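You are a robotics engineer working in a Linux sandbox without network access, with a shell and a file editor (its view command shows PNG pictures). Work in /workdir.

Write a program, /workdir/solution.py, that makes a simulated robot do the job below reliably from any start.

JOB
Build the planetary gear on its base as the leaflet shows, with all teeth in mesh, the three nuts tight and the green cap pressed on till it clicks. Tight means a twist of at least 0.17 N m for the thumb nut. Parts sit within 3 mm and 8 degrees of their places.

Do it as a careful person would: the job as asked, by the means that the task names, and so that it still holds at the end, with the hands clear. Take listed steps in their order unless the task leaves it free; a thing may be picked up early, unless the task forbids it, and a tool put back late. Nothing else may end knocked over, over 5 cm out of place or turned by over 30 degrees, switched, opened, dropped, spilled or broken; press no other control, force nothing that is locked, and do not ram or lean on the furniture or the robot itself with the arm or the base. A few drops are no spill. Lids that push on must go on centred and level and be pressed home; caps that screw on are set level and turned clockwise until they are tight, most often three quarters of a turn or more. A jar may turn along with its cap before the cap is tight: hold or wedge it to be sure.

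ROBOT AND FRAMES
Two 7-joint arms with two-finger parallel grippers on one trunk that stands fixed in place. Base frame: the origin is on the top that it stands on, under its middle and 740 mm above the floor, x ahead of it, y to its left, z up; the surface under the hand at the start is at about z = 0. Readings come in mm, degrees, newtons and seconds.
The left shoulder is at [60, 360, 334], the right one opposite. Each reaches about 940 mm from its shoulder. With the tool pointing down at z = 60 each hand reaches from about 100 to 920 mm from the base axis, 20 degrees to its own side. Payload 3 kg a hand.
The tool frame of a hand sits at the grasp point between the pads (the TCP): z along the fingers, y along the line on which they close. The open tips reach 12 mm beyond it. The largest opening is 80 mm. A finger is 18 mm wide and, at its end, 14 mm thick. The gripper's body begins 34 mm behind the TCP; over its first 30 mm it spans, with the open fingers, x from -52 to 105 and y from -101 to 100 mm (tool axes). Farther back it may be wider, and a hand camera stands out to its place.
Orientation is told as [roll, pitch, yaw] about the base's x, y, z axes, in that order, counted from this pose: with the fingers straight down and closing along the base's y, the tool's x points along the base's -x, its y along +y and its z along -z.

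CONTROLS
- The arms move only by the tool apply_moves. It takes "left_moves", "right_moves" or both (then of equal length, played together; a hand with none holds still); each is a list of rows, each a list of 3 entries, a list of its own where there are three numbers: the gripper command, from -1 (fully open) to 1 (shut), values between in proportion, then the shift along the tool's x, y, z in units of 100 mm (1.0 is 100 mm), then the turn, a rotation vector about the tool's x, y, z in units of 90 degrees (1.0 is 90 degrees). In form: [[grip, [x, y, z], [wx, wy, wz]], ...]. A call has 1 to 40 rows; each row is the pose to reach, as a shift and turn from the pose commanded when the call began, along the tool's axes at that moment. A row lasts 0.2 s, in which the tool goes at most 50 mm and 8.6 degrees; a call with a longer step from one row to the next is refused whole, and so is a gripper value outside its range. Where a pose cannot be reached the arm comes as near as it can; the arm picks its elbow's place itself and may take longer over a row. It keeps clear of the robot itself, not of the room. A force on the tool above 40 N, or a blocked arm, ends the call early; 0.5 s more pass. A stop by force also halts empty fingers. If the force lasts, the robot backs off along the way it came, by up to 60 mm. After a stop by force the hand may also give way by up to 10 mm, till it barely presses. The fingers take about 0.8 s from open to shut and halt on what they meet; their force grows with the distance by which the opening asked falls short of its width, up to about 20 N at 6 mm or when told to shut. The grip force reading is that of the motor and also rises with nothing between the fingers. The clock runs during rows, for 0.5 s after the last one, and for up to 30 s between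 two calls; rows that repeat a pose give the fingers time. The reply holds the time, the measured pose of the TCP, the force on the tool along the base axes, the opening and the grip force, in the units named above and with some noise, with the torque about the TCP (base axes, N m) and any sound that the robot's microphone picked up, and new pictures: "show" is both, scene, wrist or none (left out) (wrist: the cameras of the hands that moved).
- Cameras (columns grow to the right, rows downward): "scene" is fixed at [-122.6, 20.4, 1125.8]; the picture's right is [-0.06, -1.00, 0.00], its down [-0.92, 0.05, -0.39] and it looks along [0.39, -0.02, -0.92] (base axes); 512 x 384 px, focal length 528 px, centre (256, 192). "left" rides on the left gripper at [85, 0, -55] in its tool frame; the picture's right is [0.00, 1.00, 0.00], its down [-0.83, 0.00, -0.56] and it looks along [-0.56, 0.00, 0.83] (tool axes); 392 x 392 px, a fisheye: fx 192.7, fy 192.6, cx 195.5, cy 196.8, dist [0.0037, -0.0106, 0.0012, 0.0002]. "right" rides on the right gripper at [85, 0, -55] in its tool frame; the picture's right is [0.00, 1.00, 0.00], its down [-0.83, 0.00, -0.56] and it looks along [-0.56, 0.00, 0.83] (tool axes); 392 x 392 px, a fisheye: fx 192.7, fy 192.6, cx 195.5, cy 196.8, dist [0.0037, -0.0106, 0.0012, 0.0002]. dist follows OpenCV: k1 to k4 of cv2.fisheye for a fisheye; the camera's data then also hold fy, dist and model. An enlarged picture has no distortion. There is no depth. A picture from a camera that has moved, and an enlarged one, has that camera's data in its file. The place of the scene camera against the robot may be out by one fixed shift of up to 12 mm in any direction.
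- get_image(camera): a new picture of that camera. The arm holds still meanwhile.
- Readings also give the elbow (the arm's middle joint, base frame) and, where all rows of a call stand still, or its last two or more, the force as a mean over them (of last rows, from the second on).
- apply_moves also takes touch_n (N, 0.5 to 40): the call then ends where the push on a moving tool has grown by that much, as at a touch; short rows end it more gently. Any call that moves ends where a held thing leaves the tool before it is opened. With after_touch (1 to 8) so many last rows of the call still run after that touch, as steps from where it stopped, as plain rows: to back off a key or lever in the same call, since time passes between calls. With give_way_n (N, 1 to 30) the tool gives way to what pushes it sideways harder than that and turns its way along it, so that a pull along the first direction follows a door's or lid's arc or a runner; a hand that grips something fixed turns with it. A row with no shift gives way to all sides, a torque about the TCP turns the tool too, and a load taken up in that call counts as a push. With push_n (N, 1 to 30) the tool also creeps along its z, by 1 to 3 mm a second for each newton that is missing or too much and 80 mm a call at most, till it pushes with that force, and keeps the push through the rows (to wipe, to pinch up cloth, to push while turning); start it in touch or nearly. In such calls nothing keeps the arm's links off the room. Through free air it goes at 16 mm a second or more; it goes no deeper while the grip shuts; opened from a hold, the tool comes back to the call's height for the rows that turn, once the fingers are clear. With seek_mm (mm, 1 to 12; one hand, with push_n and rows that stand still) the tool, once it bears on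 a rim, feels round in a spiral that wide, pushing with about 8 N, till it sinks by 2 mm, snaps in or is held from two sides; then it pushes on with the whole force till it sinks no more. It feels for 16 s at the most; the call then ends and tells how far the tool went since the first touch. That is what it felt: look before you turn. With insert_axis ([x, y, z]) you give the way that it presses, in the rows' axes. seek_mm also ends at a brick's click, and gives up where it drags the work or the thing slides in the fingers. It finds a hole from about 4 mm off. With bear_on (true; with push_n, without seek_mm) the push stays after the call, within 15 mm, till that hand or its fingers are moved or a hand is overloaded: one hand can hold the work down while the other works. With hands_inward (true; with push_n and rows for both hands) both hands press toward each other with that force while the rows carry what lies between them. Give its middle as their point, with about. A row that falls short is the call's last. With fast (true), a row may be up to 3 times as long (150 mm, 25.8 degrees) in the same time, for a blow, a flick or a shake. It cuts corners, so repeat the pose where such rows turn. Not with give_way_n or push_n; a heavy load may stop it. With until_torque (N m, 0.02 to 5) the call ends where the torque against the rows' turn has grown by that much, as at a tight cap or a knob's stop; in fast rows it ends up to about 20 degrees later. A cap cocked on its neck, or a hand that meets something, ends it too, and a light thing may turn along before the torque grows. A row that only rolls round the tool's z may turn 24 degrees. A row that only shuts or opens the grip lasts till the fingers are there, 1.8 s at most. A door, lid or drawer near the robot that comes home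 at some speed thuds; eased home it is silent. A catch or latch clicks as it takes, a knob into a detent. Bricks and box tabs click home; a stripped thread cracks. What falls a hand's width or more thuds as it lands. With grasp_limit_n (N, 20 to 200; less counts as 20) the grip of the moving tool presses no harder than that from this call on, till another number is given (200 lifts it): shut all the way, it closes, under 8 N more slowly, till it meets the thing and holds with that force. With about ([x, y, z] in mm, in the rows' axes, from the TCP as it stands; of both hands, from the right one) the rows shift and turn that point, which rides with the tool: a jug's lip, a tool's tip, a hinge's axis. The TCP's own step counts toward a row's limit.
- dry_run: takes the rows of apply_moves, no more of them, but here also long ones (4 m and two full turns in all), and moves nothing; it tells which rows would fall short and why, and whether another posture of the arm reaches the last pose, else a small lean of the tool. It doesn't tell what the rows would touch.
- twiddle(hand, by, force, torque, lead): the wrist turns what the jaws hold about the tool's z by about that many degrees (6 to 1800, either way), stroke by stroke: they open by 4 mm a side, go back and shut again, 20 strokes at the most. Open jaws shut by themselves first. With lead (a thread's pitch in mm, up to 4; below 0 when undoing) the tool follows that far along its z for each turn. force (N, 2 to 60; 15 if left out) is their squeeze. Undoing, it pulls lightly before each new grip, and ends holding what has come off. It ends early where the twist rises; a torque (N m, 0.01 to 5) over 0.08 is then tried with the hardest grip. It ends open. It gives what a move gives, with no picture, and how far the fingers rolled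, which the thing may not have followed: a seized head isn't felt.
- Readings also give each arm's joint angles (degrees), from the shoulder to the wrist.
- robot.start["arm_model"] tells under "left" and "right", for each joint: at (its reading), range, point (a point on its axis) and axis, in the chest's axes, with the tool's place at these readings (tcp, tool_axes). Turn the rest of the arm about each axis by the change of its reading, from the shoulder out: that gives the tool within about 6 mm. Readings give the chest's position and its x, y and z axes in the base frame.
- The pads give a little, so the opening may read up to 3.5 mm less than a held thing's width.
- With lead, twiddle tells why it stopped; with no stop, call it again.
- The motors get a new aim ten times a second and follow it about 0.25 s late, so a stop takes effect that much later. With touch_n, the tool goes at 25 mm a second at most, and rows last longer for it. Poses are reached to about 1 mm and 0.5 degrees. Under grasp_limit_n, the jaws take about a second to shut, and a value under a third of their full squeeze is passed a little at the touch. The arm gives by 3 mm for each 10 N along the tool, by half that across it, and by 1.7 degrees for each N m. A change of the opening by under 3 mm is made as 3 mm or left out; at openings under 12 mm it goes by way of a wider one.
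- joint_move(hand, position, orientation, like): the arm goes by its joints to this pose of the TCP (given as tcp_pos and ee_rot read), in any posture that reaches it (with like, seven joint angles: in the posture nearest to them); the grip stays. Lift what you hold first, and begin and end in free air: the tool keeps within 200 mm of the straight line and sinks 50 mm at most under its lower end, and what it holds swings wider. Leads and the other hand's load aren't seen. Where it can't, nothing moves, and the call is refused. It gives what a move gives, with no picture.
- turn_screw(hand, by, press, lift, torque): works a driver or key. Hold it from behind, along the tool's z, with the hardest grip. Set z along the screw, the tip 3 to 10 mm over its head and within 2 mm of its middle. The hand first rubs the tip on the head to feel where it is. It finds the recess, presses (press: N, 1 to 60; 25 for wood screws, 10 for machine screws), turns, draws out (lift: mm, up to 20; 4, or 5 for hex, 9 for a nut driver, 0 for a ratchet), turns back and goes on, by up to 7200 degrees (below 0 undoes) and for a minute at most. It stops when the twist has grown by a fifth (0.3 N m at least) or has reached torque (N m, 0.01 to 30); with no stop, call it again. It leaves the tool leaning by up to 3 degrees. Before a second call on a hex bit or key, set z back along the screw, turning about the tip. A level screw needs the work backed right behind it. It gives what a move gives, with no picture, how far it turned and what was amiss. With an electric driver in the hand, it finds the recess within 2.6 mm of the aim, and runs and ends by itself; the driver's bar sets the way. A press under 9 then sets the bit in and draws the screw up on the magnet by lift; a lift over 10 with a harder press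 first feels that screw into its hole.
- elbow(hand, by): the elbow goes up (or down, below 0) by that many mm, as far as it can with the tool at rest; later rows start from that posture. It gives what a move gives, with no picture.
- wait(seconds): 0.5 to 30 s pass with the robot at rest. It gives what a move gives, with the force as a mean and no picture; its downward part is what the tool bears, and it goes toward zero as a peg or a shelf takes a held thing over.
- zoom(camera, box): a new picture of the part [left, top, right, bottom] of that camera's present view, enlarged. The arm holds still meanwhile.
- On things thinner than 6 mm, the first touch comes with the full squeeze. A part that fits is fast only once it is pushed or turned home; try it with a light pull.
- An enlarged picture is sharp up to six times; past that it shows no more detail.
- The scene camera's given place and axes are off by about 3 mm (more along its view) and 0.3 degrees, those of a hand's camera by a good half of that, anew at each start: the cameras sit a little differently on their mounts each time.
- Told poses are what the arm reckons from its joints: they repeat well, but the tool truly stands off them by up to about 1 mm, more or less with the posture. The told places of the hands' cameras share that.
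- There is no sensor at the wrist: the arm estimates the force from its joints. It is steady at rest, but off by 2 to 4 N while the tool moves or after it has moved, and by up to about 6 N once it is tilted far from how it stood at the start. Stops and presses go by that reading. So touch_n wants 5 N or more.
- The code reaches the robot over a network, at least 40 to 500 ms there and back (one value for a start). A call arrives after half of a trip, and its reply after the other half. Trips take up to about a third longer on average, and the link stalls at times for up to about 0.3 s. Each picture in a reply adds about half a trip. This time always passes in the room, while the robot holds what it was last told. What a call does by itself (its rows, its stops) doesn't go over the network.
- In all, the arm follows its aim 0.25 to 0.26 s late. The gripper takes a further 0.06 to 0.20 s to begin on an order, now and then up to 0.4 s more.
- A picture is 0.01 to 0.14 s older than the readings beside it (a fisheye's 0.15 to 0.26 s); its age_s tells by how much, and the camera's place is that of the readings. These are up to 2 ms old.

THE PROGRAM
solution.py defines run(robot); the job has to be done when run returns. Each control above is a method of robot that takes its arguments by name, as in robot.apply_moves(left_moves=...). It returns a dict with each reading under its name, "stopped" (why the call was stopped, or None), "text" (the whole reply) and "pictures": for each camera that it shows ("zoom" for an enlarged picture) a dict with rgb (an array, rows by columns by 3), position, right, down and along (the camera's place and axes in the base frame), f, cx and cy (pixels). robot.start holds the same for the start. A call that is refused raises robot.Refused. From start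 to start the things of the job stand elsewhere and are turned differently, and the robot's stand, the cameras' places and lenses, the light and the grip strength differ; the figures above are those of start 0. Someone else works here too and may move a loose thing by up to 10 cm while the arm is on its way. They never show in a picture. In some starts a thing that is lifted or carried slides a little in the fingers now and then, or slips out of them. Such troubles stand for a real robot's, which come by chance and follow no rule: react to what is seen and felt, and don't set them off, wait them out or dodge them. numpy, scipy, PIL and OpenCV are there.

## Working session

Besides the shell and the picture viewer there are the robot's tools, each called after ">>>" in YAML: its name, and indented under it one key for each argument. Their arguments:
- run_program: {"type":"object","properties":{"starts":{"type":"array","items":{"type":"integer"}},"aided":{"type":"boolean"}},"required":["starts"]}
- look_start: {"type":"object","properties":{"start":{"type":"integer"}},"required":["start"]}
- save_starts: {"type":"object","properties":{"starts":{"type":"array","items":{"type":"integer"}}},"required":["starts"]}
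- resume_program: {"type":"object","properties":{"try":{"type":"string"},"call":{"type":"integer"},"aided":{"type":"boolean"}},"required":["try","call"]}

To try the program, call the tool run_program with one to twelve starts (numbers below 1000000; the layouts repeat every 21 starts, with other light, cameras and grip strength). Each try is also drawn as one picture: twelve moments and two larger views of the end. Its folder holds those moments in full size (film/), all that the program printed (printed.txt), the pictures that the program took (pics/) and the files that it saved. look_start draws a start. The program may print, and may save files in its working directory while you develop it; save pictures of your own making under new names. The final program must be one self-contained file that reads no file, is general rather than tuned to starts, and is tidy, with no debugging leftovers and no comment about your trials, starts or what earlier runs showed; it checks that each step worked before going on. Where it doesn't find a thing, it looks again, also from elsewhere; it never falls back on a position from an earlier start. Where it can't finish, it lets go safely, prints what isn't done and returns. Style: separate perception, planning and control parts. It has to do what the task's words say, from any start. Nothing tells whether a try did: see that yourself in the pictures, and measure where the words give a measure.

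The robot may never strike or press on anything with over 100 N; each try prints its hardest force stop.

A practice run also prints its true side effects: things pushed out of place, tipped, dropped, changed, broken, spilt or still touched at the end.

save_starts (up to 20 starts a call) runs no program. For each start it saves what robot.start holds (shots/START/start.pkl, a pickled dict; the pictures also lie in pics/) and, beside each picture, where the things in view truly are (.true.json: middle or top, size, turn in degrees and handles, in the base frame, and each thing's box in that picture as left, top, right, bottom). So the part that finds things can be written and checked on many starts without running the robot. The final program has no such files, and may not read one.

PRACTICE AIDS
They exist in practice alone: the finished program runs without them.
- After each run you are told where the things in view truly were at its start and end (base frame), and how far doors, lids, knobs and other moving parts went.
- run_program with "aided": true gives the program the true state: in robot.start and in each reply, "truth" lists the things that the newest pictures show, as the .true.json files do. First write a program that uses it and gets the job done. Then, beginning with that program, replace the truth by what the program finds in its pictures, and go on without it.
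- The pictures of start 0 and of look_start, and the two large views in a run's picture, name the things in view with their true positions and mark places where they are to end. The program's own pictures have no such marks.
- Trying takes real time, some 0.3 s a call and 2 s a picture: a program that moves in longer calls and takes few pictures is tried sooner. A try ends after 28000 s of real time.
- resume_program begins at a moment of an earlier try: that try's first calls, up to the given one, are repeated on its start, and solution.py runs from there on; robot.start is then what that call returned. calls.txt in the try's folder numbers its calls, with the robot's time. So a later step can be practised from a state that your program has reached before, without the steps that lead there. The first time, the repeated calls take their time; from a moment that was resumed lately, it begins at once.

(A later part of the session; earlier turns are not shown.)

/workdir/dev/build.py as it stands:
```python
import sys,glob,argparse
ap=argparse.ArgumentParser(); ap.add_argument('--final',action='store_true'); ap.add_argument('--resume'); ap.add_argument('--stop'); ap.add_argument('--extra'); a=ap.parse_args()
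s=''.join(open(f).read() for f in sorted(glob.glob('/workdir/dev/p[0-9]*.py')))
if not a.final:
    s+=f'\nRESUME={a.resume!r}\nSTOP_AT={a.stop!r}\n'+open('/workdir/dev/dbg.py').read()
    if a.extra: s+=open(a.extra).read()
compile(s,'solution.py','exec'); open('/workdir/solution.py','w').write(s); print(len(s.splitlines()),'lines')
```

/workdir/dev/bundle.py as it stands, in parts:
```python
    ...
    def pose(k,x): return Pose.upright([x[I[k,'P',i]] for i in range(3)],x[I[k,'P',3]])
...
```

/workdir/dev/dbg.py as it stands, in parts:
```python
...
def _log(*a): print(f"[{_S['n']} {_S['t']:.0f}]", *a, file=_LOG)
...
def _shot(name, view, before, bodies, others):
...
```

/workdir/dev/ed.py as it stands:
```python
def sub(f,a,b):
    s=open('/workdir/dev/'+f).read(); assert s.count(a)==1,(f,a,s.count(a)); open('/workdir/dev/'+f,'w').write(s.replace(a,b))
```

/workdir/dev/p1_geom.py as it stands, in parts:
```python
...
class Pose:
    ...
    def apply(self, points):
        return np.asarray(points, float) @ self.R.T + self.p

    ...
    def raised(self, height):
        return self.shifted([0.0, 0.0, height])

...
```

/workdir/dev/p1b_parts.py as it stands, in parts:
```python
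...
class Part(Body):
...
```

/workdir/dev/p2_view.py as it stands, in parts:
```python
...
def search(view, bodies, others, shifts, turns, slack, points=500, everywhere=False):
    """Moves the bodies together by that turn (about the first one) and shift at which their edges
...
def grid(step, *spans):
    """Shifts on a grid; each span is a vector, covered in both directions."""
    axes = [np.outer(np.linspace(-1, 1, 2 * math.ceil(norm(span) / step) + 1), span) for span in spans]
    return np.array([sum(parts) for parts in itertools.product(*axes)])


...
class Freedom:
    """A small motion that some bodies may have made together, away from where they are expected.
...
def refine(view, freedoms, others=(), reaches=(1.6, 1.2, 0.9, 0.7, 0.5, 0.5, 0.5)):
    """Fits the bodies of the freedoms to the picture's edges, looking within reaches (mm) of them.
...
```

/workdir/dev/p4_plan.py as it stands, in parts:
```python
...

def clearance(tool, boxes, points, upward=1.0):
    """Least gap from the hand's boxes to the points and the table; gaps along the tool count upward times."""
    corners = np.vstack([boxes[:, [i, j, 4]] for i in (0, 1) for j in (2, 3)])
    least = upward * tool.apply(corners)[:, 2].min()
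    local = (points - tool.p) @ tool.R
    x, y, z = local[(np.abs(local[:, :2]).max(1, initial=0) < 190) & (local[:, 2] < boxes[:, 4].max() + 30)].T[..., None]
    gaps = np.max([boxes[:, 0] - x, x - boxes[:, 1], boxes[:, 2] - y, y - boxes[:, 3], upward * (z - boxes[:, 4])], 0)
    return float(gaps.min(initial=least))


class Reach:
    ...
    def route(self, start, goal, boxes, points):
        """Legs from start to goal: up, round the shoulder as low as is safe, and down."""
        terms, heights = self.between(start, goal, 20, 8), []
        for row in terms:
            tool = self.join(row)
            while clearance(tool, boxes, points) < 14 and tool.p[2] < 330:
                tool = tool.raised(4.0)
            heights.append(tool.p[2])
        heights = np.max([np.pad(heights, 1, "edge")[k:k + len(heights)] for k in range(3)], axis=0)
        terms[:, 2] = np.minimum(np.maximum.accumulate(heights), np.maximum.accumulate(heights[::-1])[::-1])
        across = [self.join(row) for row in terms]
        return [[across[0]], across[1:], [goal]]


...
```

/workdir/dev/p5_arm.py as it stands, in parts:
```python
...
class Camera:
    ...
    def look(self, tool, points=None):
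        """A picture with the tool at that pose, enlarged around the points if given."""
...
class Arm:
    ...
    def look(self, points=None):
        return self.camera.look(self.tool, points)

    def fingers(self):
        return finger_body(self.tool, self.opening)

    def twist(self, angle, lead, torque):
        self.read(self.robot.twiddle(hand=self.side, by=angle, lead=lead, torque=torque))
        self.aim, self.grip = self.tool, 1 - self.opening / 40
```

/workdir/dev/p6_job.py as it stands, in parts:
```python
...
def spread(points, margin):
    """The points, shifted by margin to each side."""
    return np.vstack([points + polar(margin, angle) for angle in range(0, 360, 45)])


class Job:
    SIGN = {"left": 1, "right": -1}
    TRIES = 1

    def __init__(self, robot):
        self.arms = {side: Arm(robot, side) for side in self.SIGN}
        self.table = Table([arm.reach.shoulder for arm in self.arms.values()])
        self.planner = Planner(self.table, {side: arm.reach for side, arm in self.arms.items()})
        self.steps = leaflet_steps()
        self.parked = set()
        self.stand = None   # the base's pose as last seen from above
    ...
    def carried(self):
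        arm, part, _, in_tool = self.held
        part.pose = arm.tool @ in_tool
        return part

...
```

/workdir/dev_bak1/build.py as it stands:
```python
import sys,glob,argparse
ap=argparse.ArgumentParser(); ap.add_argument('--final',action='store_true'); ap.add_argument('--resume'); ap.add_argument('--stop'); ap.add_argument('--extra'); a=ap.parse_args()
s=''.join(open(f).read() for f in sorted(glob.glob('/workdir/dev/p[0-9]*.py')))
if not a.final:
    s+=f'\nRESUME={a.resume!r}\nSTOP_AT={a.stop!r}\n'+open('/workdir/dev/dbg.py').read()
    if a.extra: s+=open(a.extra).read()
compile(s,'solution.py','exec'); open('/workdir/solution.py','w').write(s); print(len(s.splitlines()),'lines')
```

View /workdir/pics/m1.png

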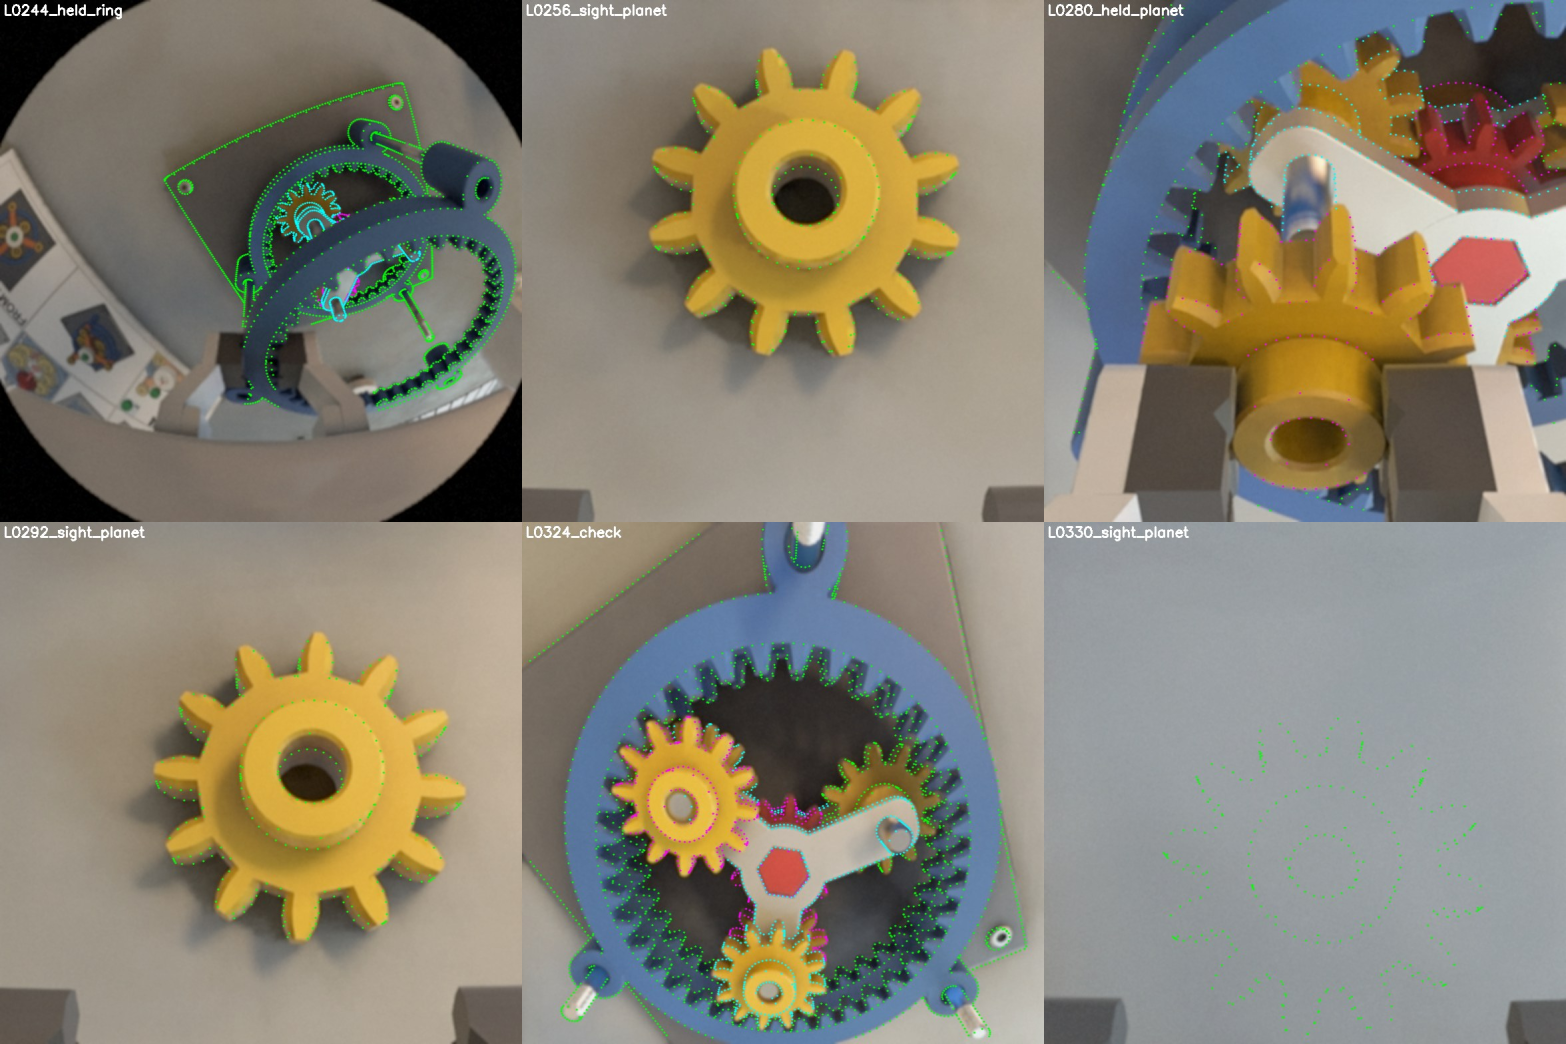

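```bash
cd /workdir/dev; python3 - <<'EOF'
from ed import sub
sub('p6_job.py','TRIES = 1','TRIES = 4')
sub('p4_plan.py','''            while clearance(tool, boxes, points) < 14 and tool.p[2] < 330:
''','''            tool = tool.raised(max(0.0, 30 - lowest(tool, boxes)))
            while clearance(tool, boxes, points) < 14 and tool.p[2] < 330:
''')
sub('p4_plan.py','''def clearance(tool, boxes, points, upward=1.0):''','''def lowest(tool, boxes):
    return tool.apply(np.vstack([boxes[:, [i, j, 4]] for i in (0, 1) for j in (2, 3)]))[:, 2].min()


def clearance(tool, boxes, points, upward=1.0):''')
sub('p4_plan.py','''    corners = np.vstack([boxes[:, [i, j, 4]] for i in (0, 1) for j in (2, 3)])
    least = upward * tool.apply(corners)[:, 2].min()
''','')
sub('p4_plan.py','gaps.min(initial=least)','gaps.min(initial=upward * lowest(tool, boxes))')
EOF
cat > /tmp/x2.py <<'EOF'
def _nut_height(job, arm, part, tag):
    view = arm.look(spread(arm.tool.p + np.array([[0, 0, 10], [0, 0, -25]]), 25))
    b = Part(part.kind, part.pose)
    search(view, [b], [arm.fingers()], grid(0.4, [0, 0, 14], [.8, 0, 0], [0, .8, 0]), [np.eye(3)], 0.2)
    s = refine(view, [Freedom([b], [.4, .4, 2, .3, .3, 0], b.pose)], [arm.fingers()])[b]
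    _log('HEIGHT', tag, f'{s:.2f}', b.pose.p, 'tcp', arm.tool.p); _shot(tag, view, [], [b], [arm.fingers()])
def tighten(self, arm):
    part = self.carried()
    first = not any(s.kind == 'nut' for s in self.table.built)
    if first: _nut_height(self, arm, part, 'nut')
    for k in range(8):
        arm.twist(720 if first else 1800, 1.0, 0.28)
        _log('TEXT', arm.reply['text'].replace('\n', ' / ')[-700:], list(arm.reply))
        if first: _nut_height(self, arm, part, 'nut')
        if arm.reply['stopped']: return
    raise SystemExit
Job.tighten = tighten
EOF
python3 build.py --resume /workdir/runs/013_start9/S0324.pkl --extra /tmp/x2.py
```

```text
1718 lines
```

>>> resume_program:
  try: "013_start9"
  call: 324

```text
start 9: the program ran to its end; ended at 2053 s after 346 calls; force stops 0; side effects: none; picture: runs/014_start9/film.png
truly, at the start (base frame, mm): bronze bush middle [459.0, 362.0, 5.0], turned -98.0 degrees; planet carrier middle [356.0, 237.0, 11.0], turned -86.0 degrees; ring gear middle [195.0, 208.0, 13.0], turned -69.0 degrees; planet gear middle [161.0, 425.0, 9.0], turned -124.0 degrees; planet gear middle [360.0, 469.0, 9.0], turned -115.0 degrees; planet gear middle [279.0, 427.0, 9.0], turned -99.0 degrees; sun gear middle [404.0, 351.0, 12.0], turned -96.0 degrees; planet carrier middle [431.0, -86.0, 11.0], turned -74.0 degrees; ring gear middle [178.0, -138.0, 13.0], turned -83.0 degrees; planet gear middle [219.0, -270.0, 9.0], turned -76.0 degrees; planet gear middle [292.0, -320.0, 9.0], turned -113.0 degrees; sun gear middle [283.0, -396.0, 12.0], turned -107.0 degrees; top bridge middle [492.0, -237.0, 8.0], turned -90.0 degrees; white handwheel middle [322.0, 350.0, 14.0], turned -86.0 degrees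; thumb nut middle [436.0, 267.0, 7.0], turned -117.0 degrees; thumb nut middle [376.0, 527.0, 7.0], turned -94.0 degrees
truly, at the end (base frame, mm): planet carrier middle [286.0, 91.0, 59.0], turned -95.0 degrees; ring gear middle [304.0, 90.0, 51.0], turned -90.0 degrees; planet gear middle [259.0, 93.0, 63.0], turned -157.0 degrees; planet gear middle [314.0, 121.0, 38.0], turned -133.0 degrees; planet gear middle [259.0, 91.0, 38.0], turned -104.0 degrees; sun gear middle [295.0, 90.0, 41.0], turned -94.0 degrees; ring gear middle [290.0, 82.0, 27.0], turned 150.0 degrees; planet gear middle [316.0, 120.0, 63.0], turned -97.0 degrees; planet gear middle [311.0, 58.0, 63.0], turned -66.0 degrees; planet gear middle [312.0, 58.0, 38.0], turned 15.0 degrees; sun gear middle [295.0, 90.0, 66.0], turned -47.0 degrees; top bridge middle [314.0, 90.0, 72.0], turned -90.0 degrees; white handwheel middle [295.0, 90.0, 87.0], turned -107.0 degrees; thumb nut middle [369.0, 90.0, 86.0], turned -139.0 degrees; thumb nut middle [258.0, 154.0, 89.0], turned -173.0 degrees; thumb nut middle [258.0, 26.0, 86.0], turned -112.0 degrees
[330 495] the planet is not where it was
[497 1310] the right arm was stopped: fell short
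[597 1712] time: 1712.2
left_tcp_pos: [295.9, 89.8, 124.1]
left_ee_rot: [-0.6, 19.8, -30.1]
left_ft_force: [4.2, 1.2, 31.4]
left_mean force: [4.27, 0.96, 27.57]
left_torque: [0.02, -0.01, -0.24]
left_opening: 0.0
left_grip_force: 20.7
left_joint angles: [60.0, 1.3, -13.2, 150.8, 8.8, 47.2, 9.7]
left_elbow: [120.0, 294.1, 647.9]
right_tcp_pos: [341.8, -642.7, 301.0]
right_ee_rot: [0.0, -0.3, -45.1]
right_ft_force: [-0.7, 0.0, 0.0]
right_mean force: [-0.66, 0.01, 0.02]
right_torque: [-0.12, -0.07, -0.01]
right_opening: 79.8
right_grip_force: 0.1
right_joint angles: [39.7, -80.4, -64.5, 141.9, -64.1, 97.4, 50.5]
right_elbow: [-128.2, -613.1, 422.0]
left joints allow a turn about the tool's z of: [210.0, -110.0]
chest position: [-0.0, -0.1, 334.0]
chest axes: [[1.0, 0.0, 0.0003], [0.0, 1.0, 0.0001], [-0.0003, -0.0001, 1.0]]
[598 1714] the left arm was stopped: fell short
[622 1819] no cap is within reach
[646 1935] no cap is within reach
[670 2052] no cap is within reach
[670 2052] Traceback (most recent call last):
  File "solution.py", line 1698, in run
    else: job.build(); job.withdraw()
          ~~~~~~~~~^^
  File "solution.py", line 1534, in build
    self.fill(slots)
    ~~~~~~~~~^^^^^^^
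  File "solution.py", line 1608, in <lambda>
    setattr(cls, name, lambda *a, **k: g(f, *a, **k))
                                       ~^^^^^^^^^^^^
  File "solution.py", line 1671, in _
    f(self, slots)
    ~^^^^^^^^^^^^^
  File "solution.py", line 1498, in fill
    plan = self.fetch(slots)
  File "solution.py", line 1380, in fetch
    raise Trouble(f"no {kind} is within reach")
<run_path>.Trouble: no cap is within reach
```

```bash
cd /workdir; ls runs; wc -l dev/p*.py; cat dev/lg.sh; cat /tmp/x2.py
```

```text
002_start0
003_start0
004_start0
005_start0
006_start1
006_start12
006_start5
006_start9
007_start0
008_start0
009_start0
009_start1
009_start9
010_start0
011_start0
012_start0
012_start1
012_start9
013_start9
014_start9
   16 dev/p0_head.py
  238 dev/p1_geom.py
  104 dev/p1b_parts.py
  206 dev/p2_view.py
  208 dev/p3_find.py
  287 dev/p4_plan.py
  160 dev/p5_arm.py
  337 dev/p6_job.py
 1556 total
#!/bin/bash
# brief log: lg.sh run [from] [to]
f=$(ls -d /workdir/runs/$1*)/log.txt
awk -v a=${2:-0} -v b=${3:-99999} '{n=substr($1,2)+0; if ($1=="PRINT"||(n>=a&&n<=b)) print}' $f | grep -E "${4:-FILL|PLAN|SIGHT|HELD|GEAR|SEAT|LOWER|PRINT|stopped|push_n|twidd|dry |\|}" | cut -c1-${5:-260}
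def _nut_height(job, arm, part, tag):
    view = arm.look(spread(arm.tool.p + np.array([[0, 0, 10], [0, 0, -25]]), 25))
    b = Part(part.kind, part.pose)
    search(view, [b], [arm.fingers()], grid(0.4, [0, 0, 14], [.8, 0, 0], [0, .8, 0]), [np.eye(3)], 0.2)
    s = refine(view, [Freedom([b], [.4, .4, 2, .3, .3, 0], b.pose)], [arm.fingers()])[b]
    _log('HEIGHT', tag, f'{s:.2f}', b.pose.p, 'tcp', arm.tool.p); _shot(tag, view, [], [b], [arm.fingers()])
def tighten(self, arm):
    part = self.carried()
    first = not any(s.kind == 'nut' for s in self.table.built)
    if first: _nut_height(self, arm, part, 'nut')
    for k in range(8):
        arm.twist(720 if first else 1800, 1.0, 0.28)
        _log('TEXT', arm.reply['text'].replace('\n', ' / ')[-700:], list(arm.reply))
        if first: _nut_height(self, arm, part, 'nut')
        if arm.reply['stopped']: return
    raise SystemExit
Job.tighten = tighten
```

```bash
cd /workdir; cat dev/p6_job.py
```

```text
# =============================================================================
# The job
# =============================================================================

def overlook(x, y, z, lean=20.0, yaw=0.0):
    """A tool pose from which the hand's camera looks down at the table."""
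    return Pose(about_z(yaw) @ rotation([0, lean, 0]) @ DOWN, [x, y, z])


def spread(points, margin):
    """The points, shifted by margin to each side."""
    return np.vstack([points + polar(margin, angle) for angle in range(0, 360, 45)])


class Job:
    SIGN = {"left": 1, "right": -1}
    TRIES = 4

    def __init__(self, robot):
        self.arms = {side: Arm(robot, side) for side in self.SIGN}
        self.table = Table([arm.reach.shoulder for arm in self.arms.values()])
        self.planner = Planner(self.table, {side: arm.reach for side, arm in self.arms.items()})
        self.steps = leaflet_steps()
        self.parked = set()
        self.stand = None   # the base's pose as last seen from above
        self.held = None    # (arm, part, grip, the part's pose in the tool's frame)

    # --- getting about ---

    def go(self, arm, goal):
        """Takes the hand, with what it holds, to the goal on a safe route."""
        boxes, load = hand_boxes(max(arm.opening, 40 * (1 - arm.grip))), None
        if self.held and self.held[0] is arm:
            _, load, _, in_tool = self.held
            load.pose = arm.aim @ in_tool
            boxes = np.vstack([boxes, load_box(load, arm.aim)])
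        self.parked.discard(arm.side)
        arm.travel(arm.reach.route(arm.aim, goal, boxes, surface_of(self.table.things(but=load))), rest=1)

    def park(self, arm):
        if arm.side not in self.parked:
            if arm.aim.p[2] < 200:
                self.go(arm, arm.aim.raised(200 - arm.aim.p[2]))
            self.go(arm, arm.reach.join([400, 45 * self.SIGN[arm.side], 300, 0, 0, 0, 0]))
            self.parked.add(arm.side)

    def use(self, side):
        """The arm on that side, with the other one out of its way."""
        for arm in self.arms.values():
            if arm.side != side:
                self.park(arm)
        return self.arms[side]

    # --- looking for things ---

    def overhead(self, arm):
        return Overhead(arm.look(), self.table.columns + [arm.fingers()])

    def survey(self):
        """Finds the base, the leaflet and all loose parts; looks from more places while some are missing."""
        table, overheads = self.table, []
        for arm in sorted(self.arms.values(), key=lambda arm: self.SIGN[arm.side] * arm.aim.p[1]):
            arm.grip = -1.0
            self.go(arm, arm.aim.raised(max(0.0, (200 if table.leaflet else 330) - arm.aim.p[2])))
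            self.go(arm, overlook(430, 300 * self.SIGN[arm.side], 330))
        overheads += [self.overhead(arm) for arm in self.arms.values()]
        for side, viewpoint in self.more_viewpoints():
            table.base = table.base or find_base(overheads)
            table.leaflet = table.leaflet or find_leaflet(overheads)
            if table.base and table.leaflet:
                table.loose = find_parts(overheads, table.base, [table.leaflet, *table.built.values()], table.wanted())
                if len(table.loose) == sum(table.wanted().values()):
                    return
            if viewpoint is not None:
                arm = self.use(side)
                self.go(arm, viewpoint)
                overheads.append(self.overhead(arm))
        if not table.base:
            raise Trouble("the base is not to be seen")

    def more_viewpoints(self):
        middle = self.table.base.pose.p[1] if self.table.base else 0.0
        for x, aside, z in ((430, 120, 210), (450, 420, 220), (380, 60, 260)):
            for side, sign in self.SIGN.items():
                yield side, overlook(x, middle + sign * aside, z)
        yield None, None

    def sight(self, arm, plan):
        """Takes a close look at a loose part, from as nearly straight above it as there is room for."""
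        part, points = plan.part, surface_of(self.table.things() + self.table.columns)
        hover = self.hover(plan)
        for shift in (85, 65, 45, 25) if plan.grip.lean == 0 else ():
            pose = hover.shifted(-shift * hover.R[:, 0]).raised(15)
            if arm.reach.strain(pose) < 8 and clearance(pose, hand_boxes(80), points) > 18 and arm.reaches([pose]):
                hover = pose
                break
        self.go(arm, hover)
        others = [arm.fingers(), self.table.base] + [p for p in self.table.loose if p is not part]
        if locate_loose(arm.look(spread(part.surface, 14)), part, others) < 0.5:
            raise Trouble(f"the {part.kind} is not where it was")

    def inspect(self, arm):
        """Looks at the whole gear from above; returns the supports of its parts."""
        table = self.table
        outward = bearing(table.base.pose.p - arm.reach.shoulder)
        yaw = outward + np.clip(arm.reach.split(arm.aim)[3], -80, 80)
        self.go(arm, Pose(about_z(yaw) @ DOWN, table.base.pose.p + polar(45, yaw) + 150 * UPRIGHT))
        table.level(self.stand)
        view = arm.look(spread(table.base.pose.p + 35 * UPRIGHT, 88))
        support = locate_gear(view, table.base, table.built.values(), self.blockers(arm), 2.5 if self.stand else 7.0)
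        table.level()
        self.stand = table.base.pose.raised(BASE_FEET - table.base.pose.p[2])
        return support

    def carried(self):
        arm, part, _, in_tool = self.held
        part.pose = arm.tool @ in_tool
        return part

    def blockers(self, arm):
        """What may hide the gear from the arm's camera."""
        if self.held:
            self.carried()
        return [arm.fingers()] + [part for part in self.table.loose if norm(part.pose.p - self.table.base.pose.p) < 220]

    # --- taking and placing ---

    def choose(self, slots, parts, sides, near=None):
        """The easiest plan that the arm can really follow: straight into the gear, or else by way of the table."""
        for find in (self.planner.direct, self.planner.relays):
            plans, refused = find(slots, parts, sides), []
            if near:
                plans.sort(key=lambda plan: plan.cost + near.apart(plan.grasp)[1] / 15)
            for plan in plans:
                if len(refused) == 14:
                    break
                if any(pose.apart(bad)[0] < 20 and pose.apart(bad)[1] < 7 and side == plan.side
                       for side, bad in refused for pose in (plan.grasp, plan.release)):
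                    continue
                arm = self.use(plan.side)
                if not arm.reaches([self.hover(plan), plan.grasp, plan.grasp.raised(40)]):
                    refused.append((plan.side, plan.grasp))
                elif not arm.reaches([self.hover(plan), plan.release.raised(60), plan.release]):
                    refused.append((plan.side, plan.release))
                else:
                    return plan
        return None

    @staticmethod
    def hover(plan):
        return plan.grasp.shifted(-(85 if plan.part.shape.radius > 60 else 50) * plan.grasp.R[:, 2])

    def fetch(self, slots):
        """Picks up a part for one of the slots; returns the plan for it."""
        kind = slots[0].kind
        for _ in range(4):
            plan = self.choose(slots, [part for part in self.table.loose if part.kind == kind], self.arms)
            if not plan:
                raise Trouble(f"no {kind} is within reach")
            arm = self.use(plan.side)
            arm.grip = 1 - plan.grip.opening(GRIP_ROOM) / 40
            self.sight(arm, plan)
            plan = self.choose(slots, [plan.part], [arm.side], near=arm.aim)
            if plan:
                self.grasp(arm, plan)
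                return plan
        raise Trouble(f"there is no room to grip a {kind}")

    def grasp(self, arm, plan):
        part, grip = plan.part, plan.grip
        arm.grip = 1 - grip.opening(GRIP_ROOM) / 40
        above = plan.grasp.shifted(-(part.shape.height + 8) * plan.grasp.R[:, 2])
        self.go(arm, above.shifted(-10 * above.R[:, 2]))
        arm.glide(above)
        if arm.feel(plan.grasp, 5.0) and arm.tool.apart(plan.grasp)[0] > 1.5:
            raise Trouble(f"the fingers met something above the {part.kind}")
        arm.shut()
        if not arm.holds(grip.width):
            raise Trouble(f"the fingers missed the {part.kind}")
        in_tool = arm.tool.inverse() @ part.pose
        self.held = (arm, part, grip, in_tool.shifted([0, grip.pose.inverse().p[1] - in_tool.p[1], 0]))

    def let_go(self, rise):
        arm, _, grip, _ = self.held
        arm.open_to(grip.opening(RELEASE_ROOM))
        self.held = None
        arm.travel([[arm.aim.shifted(-rise * arm.aim.R[:, 2])]], 16.0)

    def check_hold(self):
        arm, part, grip, _ = self.held
        if not arm.holds(grip.width):
            raise Trouble(f"the {part.kind} slipped out of the fingers")

    def set_down(self, goal):
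        """Puts the held part down on the table."""
        arm, part, _, in_tool = self.held
        release = goal @ in_tool.inverse()
        self.go(arm, release.raised(14))
        self.check_hold()
        arm.feel(release.raised(-1.0), 3.0, 6.0)
        part.pose = goal
        self.let_go(45.0)

    def line_up(self, plan):
        """Looks at the held part over its slot; returns the tool's pose with the part seated."""
        arm, part, grip, in_tool = self.held
        table = self.table
        table.level(self.stand)
        goal = self.turned_like(plan)
        over = (goal @ in_tool.inverse()).raised(plan.slot.entry + (12 if part.shape.radius > 60 else 16))
        if norm((over.p - arm.aim.p)[:2]) > 6:
            self.go(arm, over.raised(5))
        arm.glide(over)
        self.check_hold()
        view = arm.look(np.vstack([spread(self.carried().surface, 7), spread(goal.p, 32)]))
        blockers = self.blockers(arm)
        support, slid = locate_held(view, part, arm.tool, [arm.fingers()])
        if support < 0.4:
            raise Trouble(f"the {part.kind} sits askew in the fingers")
        locate_gear(view, table.base, table.built.values(), blockers)
        table.level()
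        seen = arm.tool.inverse() @ part.pose
        if slid:
            self.held = (arm, part, grip, seen)
        return self.turned_like(plan) @ seen.inverse(), seen

    def turned_like(self, plan):
        """The slot's goal as now known, turned to the like position that the plan has chosen."""
        goal = self.table.goal(plan.slot)
        turn = plan.goal.yaw - goal.yaw
        return goal.turned(turn - wrap(turn, PERIOD.get(plan.slot.kind, 1e-9)))

    def lower(self, arm, seat, entry):
        """Lowers the held part toward its seat; returns how far short of it the part stopped."""
        arm.glide(seat.raised(entry + 6))
        arm.glide(seat.raised(entry + 2), 2.0)
        depth = min(entry, 5.0)
        if arm.feel(seat.raised(entry - depth), 1.2, 5.0):
            if arm.tool.p[2] > seat.p[2] + max(entry - 3.5, 2.6) and self.held[1].kind in ("bush", "ring", "carrier", "bridge"):
                arm.seek(2.5, 4.0)
        elif entry > depth:
            arm.feel(seat.raised(0.5), 4.0)
        return arm.tool.p[2] - seat.p[2]

    def insert(self, plan):
        """Seats the held part in its slot."""
        arm, slot = self.arms[plan.side], plan.slot
        for nudge in (0.0, 0.0, 1.0, -1.0):
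            seat, seen = self.line_up(plan)
            seat = seat.shifted(nudge * seat.R[:, 0])
            for turn in (0, 20, -20) if slot.kind == "wheel" else (0,):
                short = self.lower(arm, seat.turned(turn), slot.entry)
                self.check_hold()
                if short < {"nut": slot.entry + 1.5, "cap": slot.entry - 2}.get(slot.kind, 2.6):
                    return seen
                arm.glide(arm.aim.raised(6))
        raise Trouble(f"the {slot.name} does not go into its place")

    def tighten(self, arm):
        for _ in range(4):
            arm.twist(1080, 1.0, 0.25)
            print(arm.reply["text"])
            if arm.reply["stopped"]:
                return
        raise Trouble("the nut does not get tight")

    def press_home(self, arm, cap):
        arm.shut()
        arm.glide(Pose(arm.aim.R, cap.pose.p + (cap.shape.height + TIP + 10) * UPRIGHT))
        arm.feel(arm.aim.raised(-12), 2.0, 6.0)
        arm.play([arm.aim] * 15, push_n=29)
        print(arm.reply["text"])
        arm.travel([[arm.aim.raised(30)]], 16.0)

    def fill(self, slots):
        """Fills one of the slots, or brings a part for them within reach."""
        plan = self.fetch(slots)
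        if not plan.slot:
            self.set_down(plan.goal)
            return
        arm, part, slot = self.arms[plan.side], plan.part, plan.slot
        seen = self.insert(plan)
        if slot.kind == "nut":
            self.tighten(arm)
        seated = arm.tool @ seen
        part.pose = Pose.upright([*seated.p[:2], self.table.goal(slot).p[2]], seated.yaw)
        self.let_go(28.0)
        if slot.kind == "cap":
            self.press_home(arm, part)
        self.table.loose.remove(part)
        self.table.built[slot] = part
        if self.inspect(arm)[part] < 0.4:
            print(f"the {slot.name} looks out of place")

    def recover(self):
        """Puts down what is held and looks at everything anew."""
        if self.held:
            arm, part, grip, in_tool = self.held
            if arm.holds(grip.width):
                pose = arm.aim @ in_tool
                spots = [spot for spot in self.planner.free_spots(part) if 330 < norm(spot - arm.reach.shoulder) < 560]
                self.set_down(Pose.upright(min(spots, key=lambda spot: norm(spot - pose.p)), pose.yaw))
            self.held = None
        self.survey()

    def build(self):
        if not self.stand:
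            self.inspect(self.use("left" if self.table.base.pose.p[1] > -30 else "right"))
        for step in self.steps:
            troubles = 0
            while slots := [slot for slot in step if slot not in self.table.built]:
                try:
                    self.fill(slots)
                except Trouble as trouble:
                    print(trouble)
                    troubles += 1
                    if troubles == self.TRIES:
                        raise
                    self.recover()

    def withdraw(self):
        for arm in self.arms.values():
            self.park(arm)


def run(robot):
    job = Job(robot)
    try:
        job.survey()
        job.build()
        print("The gear is built.")
    except Trouble as trouble:
        missing = [slot.name for step in job.steps for slot in step if slot not in job.table.built]
        print(f"Stopped because {trouble}. Not done: {', '.join(missing)}.")
    job.withdraw()
```

```bash
cd /workdir; cat dev/p5_arm.py
```

```text
# =============================================================================
# Control
# =============================================================================

class Trouble(Exception):
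    """A step did not go as planned."""


def tool_pose(reply, side):
    turn = Rotation.from_euler("xyz", reply[f"{side}_ee_rot"], degrees=True).as_matrix()
    return Pose(turn @ DOWN, reply[f"{side}_tcp_pos"])


def camera_pose(picture):
    axes = np.array([picture["right"], picture["down"], picture["along"]]).T
    return Pose(Rotation.from_matrix(axes).as_matrix(), picture["position"])


def paced(waypoints, step, turn):
    """Poses along the waypoints, at most step (mm) and turn (degrees) apart, that start and end gently."""
    efforts = [max(np.divide(a.apart(b), (step, turn))) for a, b in zip(waypoints, waypoints[1:])]
    marks = np.r_[0.0, np.cumsum(efforts)]
    if marks[-1] < 0.01:
        return []
    count = math.ceil(marks[-1]) + (2 if step > 8 else 0)
    strides = np.minimum(1.0, np.minimum(np.arange(1, count + 1), np.arange(count, 0, -1)) / (3 if step > 8 else 1))
    places = np.interp(np.cumsum(strides) / strides.sum() * marks[-1], marks, np.arange(len(marks)))
    index = np.minimum(places.astype(int), len(efforts) - 1)
    return [waypoints[i].toward(waypoints[i + 1], place - i) for i, place in zip(index, places)]


class Camera:
    """A hand's camera. Its place on the hand is calibrated on the open finger pads."""

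    def __init__(self, robot, side):
        self.robot, self.side = robot, side
        self.sample = robot.start["pictures"][side]
        told = tool_pose(robot.start, side).inverse() @ camera_pose(self.sample)
        pads = Body(PadOutline(), Pose.upright(np.zeros(3)))
        view = View(self.sample, told)
        search(view, [pads], [], grid(0.7, *5.0 * np.eye(3)), [np.eye(3)], 0.4)
        refine(view, [Freedom([pads], [3, 3, 3, 0, 0, 0], pads.pose)], reaches=(1.0, 0.8, 0.6, 0.6))
        self.mount = told.shifted(-pads.pose.p)

    def look(self, tool, points=None):
        """A picture with the tool at that pose, enlarged around the points if given."""
        box = None if points is None else self.box_around(tool, points)
        if box is None:
            picture = self.robot.get_image(camera=self.side)["pictures"][self.side]
        else:
            picture = self.robot.zoom(camera=self.side, box=box)["pictures"]["zoom"]
        return View(picture, tool @ self.mount)

    def box_around(self, tool, points):
        """The part of the fisheye picture whose enlargement shows the points; None if they fill too much of it."""
        view = View(self.sample, tool @ self.mount)
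        local = view.pose.inverse().apply(points)
        slopes = local[:, :2] / np.maximum(local[:, 2:], 1.0)
        middle, half = (slopes.min(0) + slopes.max(0)) / 2, max(np.ptp(slopes, axis=0).max() / 2, 0.2)
        if half > 0.85:
            return None
        corners = middle + half * np.array([[-1, -1], [1, -1], [-1, 1], [1, 1]])
        (a, b, c, d) = view.project(view.pose.apply(np.c_[corners, np.ones(4)]))
        box = [max(a[0], c[0]), max(a[1], b[1]), min(b[0], d[0]), min(c[1], d[1])]
        return [int(edge) for edge in np.clip(np.round(box), 0, view.rgb.shape[0])]


class Arm:
    """An arm with its gripper. aim is the pose last commanded, tool the pose last measured."""

    def __init__(self, robot, side):
        self.robot, self.side = robot, side
        self.camera = Camera(robot, side)
        shoulder = np.array(robot.start["chest position"]) + robot.start["arm_model"][side]["point"][0]
        self.reach = Reach(shoulder)
        self.grip = -1.0
        self.read(robot.start)
        self.aim = self.tool

    def read(self, reply):
        self.reply = reply
        self.tool, self.opening = tool_pose(reply, self.side), reply[f"{self.side}_opening"]

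    def rows(self, poses):
        rows, turn = [], np.zeros(3)
        for step in (self.aim.inverse() @ pose for pose in poses):
            short = Rotation.from_matrix(step.R).as_rotvec(degrees=True)
            turn = min(short, short - 360 * short / max(norm(short), 1e-9), key=lambda way: norm(way - turn))
            rows.append([self.grip, (step.p / 100).tolist(), (turn / 90).tolist()])
        return {f"{self.side}_moves": rows}

    def play(self, poses, **options):
        """Goes through the poses; returns why it was stopped, or None."""
        while poses:
            count = next((n for n, pose in enumerate(poses) if n == 40 or self.aim.apart(pose)[1] > 160), len(poses))
            self.read(self.robot.apply_moves(**self.rows(poses[:count]), **options))
            self.aim, poses = poses[count - 1], poses[count:]
            if self.reply["stopped"] or set(options) - {"touch_n"}:
                self.aim = self.tool
                return self.reply["stopped"]
            if self.aim.apart(self.tool)[0] > 8:
                self.aim = self.tool
                return "fell short"
        return None

    def travel(self, legs, step=44.0, turn=7.8, rest=0):
        """Goes along the legs through free air, and then rests for that many rows."""
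        poses, start = [], self.aim
        for leg in legs:
            poses += paced([start] + leg, step, turn)
            start = leg[-1]
        stopped = self.play(poses + [start] * rest)
        if stopped:
            raise Trouble(f"the {self.side} arm was stopped: {stopped}")

    def glide(self, goal, step=6.0):
        """A short, slow move through free air; the next move makes up for a part of its error."""
        self.travel([[goal]], step, step / 2)
        self.aim = self.aim.toward(self.tool, 0.4)

    def feel(self, goal, step, force=8.0):
        """Moves toward the goal until the tool meets something; returns whether it did."""
        start, way = self.aim, goal.p - self.aim.p
        if not self.play(paced([start, goal], step, 2.0), touch_n=force):
            return False
        self.aim = start.toward(goal, (self.tool.p - start.p) @ way / (way @ way))
        return True

    def seek(self, width, force):
        """Feels round in a spiral for the way in."""
        self.play([self.aim] * 2, push_n=force, seek_mm=width)

    def reaches(self, poses):
        """Whether the arm could go through the poses."""
        way = [self.reach.join(terms) for start, goal in zip([self.aim] + poses, poses)
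               for terms in self.reach.between(start, goal, 120, 40)[1:]]
        return "fall short" not in self.robot.dry_run(**self.rows(way))["text"]

    def open_to(self, opening):
        self.grip = 1 - opening / 40
        self.play([self.aim])

    def shut(self):
        self.grip = 1.0
        self.play([self.aim, self.aim])

    def holds(self, width):
        return width - 4.5 < self.opening < width + 2.5

    def look(self, points=None):
        return self.camera.look(self.tool, points)

    def fingers(self):
        return finger_body(self.tool, self.opening)

    def twist(self, angle, lead, torque):
        self.read(self.robot.twiddle(hand=self.side, by=angle, lead=lead, torque=torque))
        self.aim, self.grip = self.tool, 1 - self.opening / 40
```

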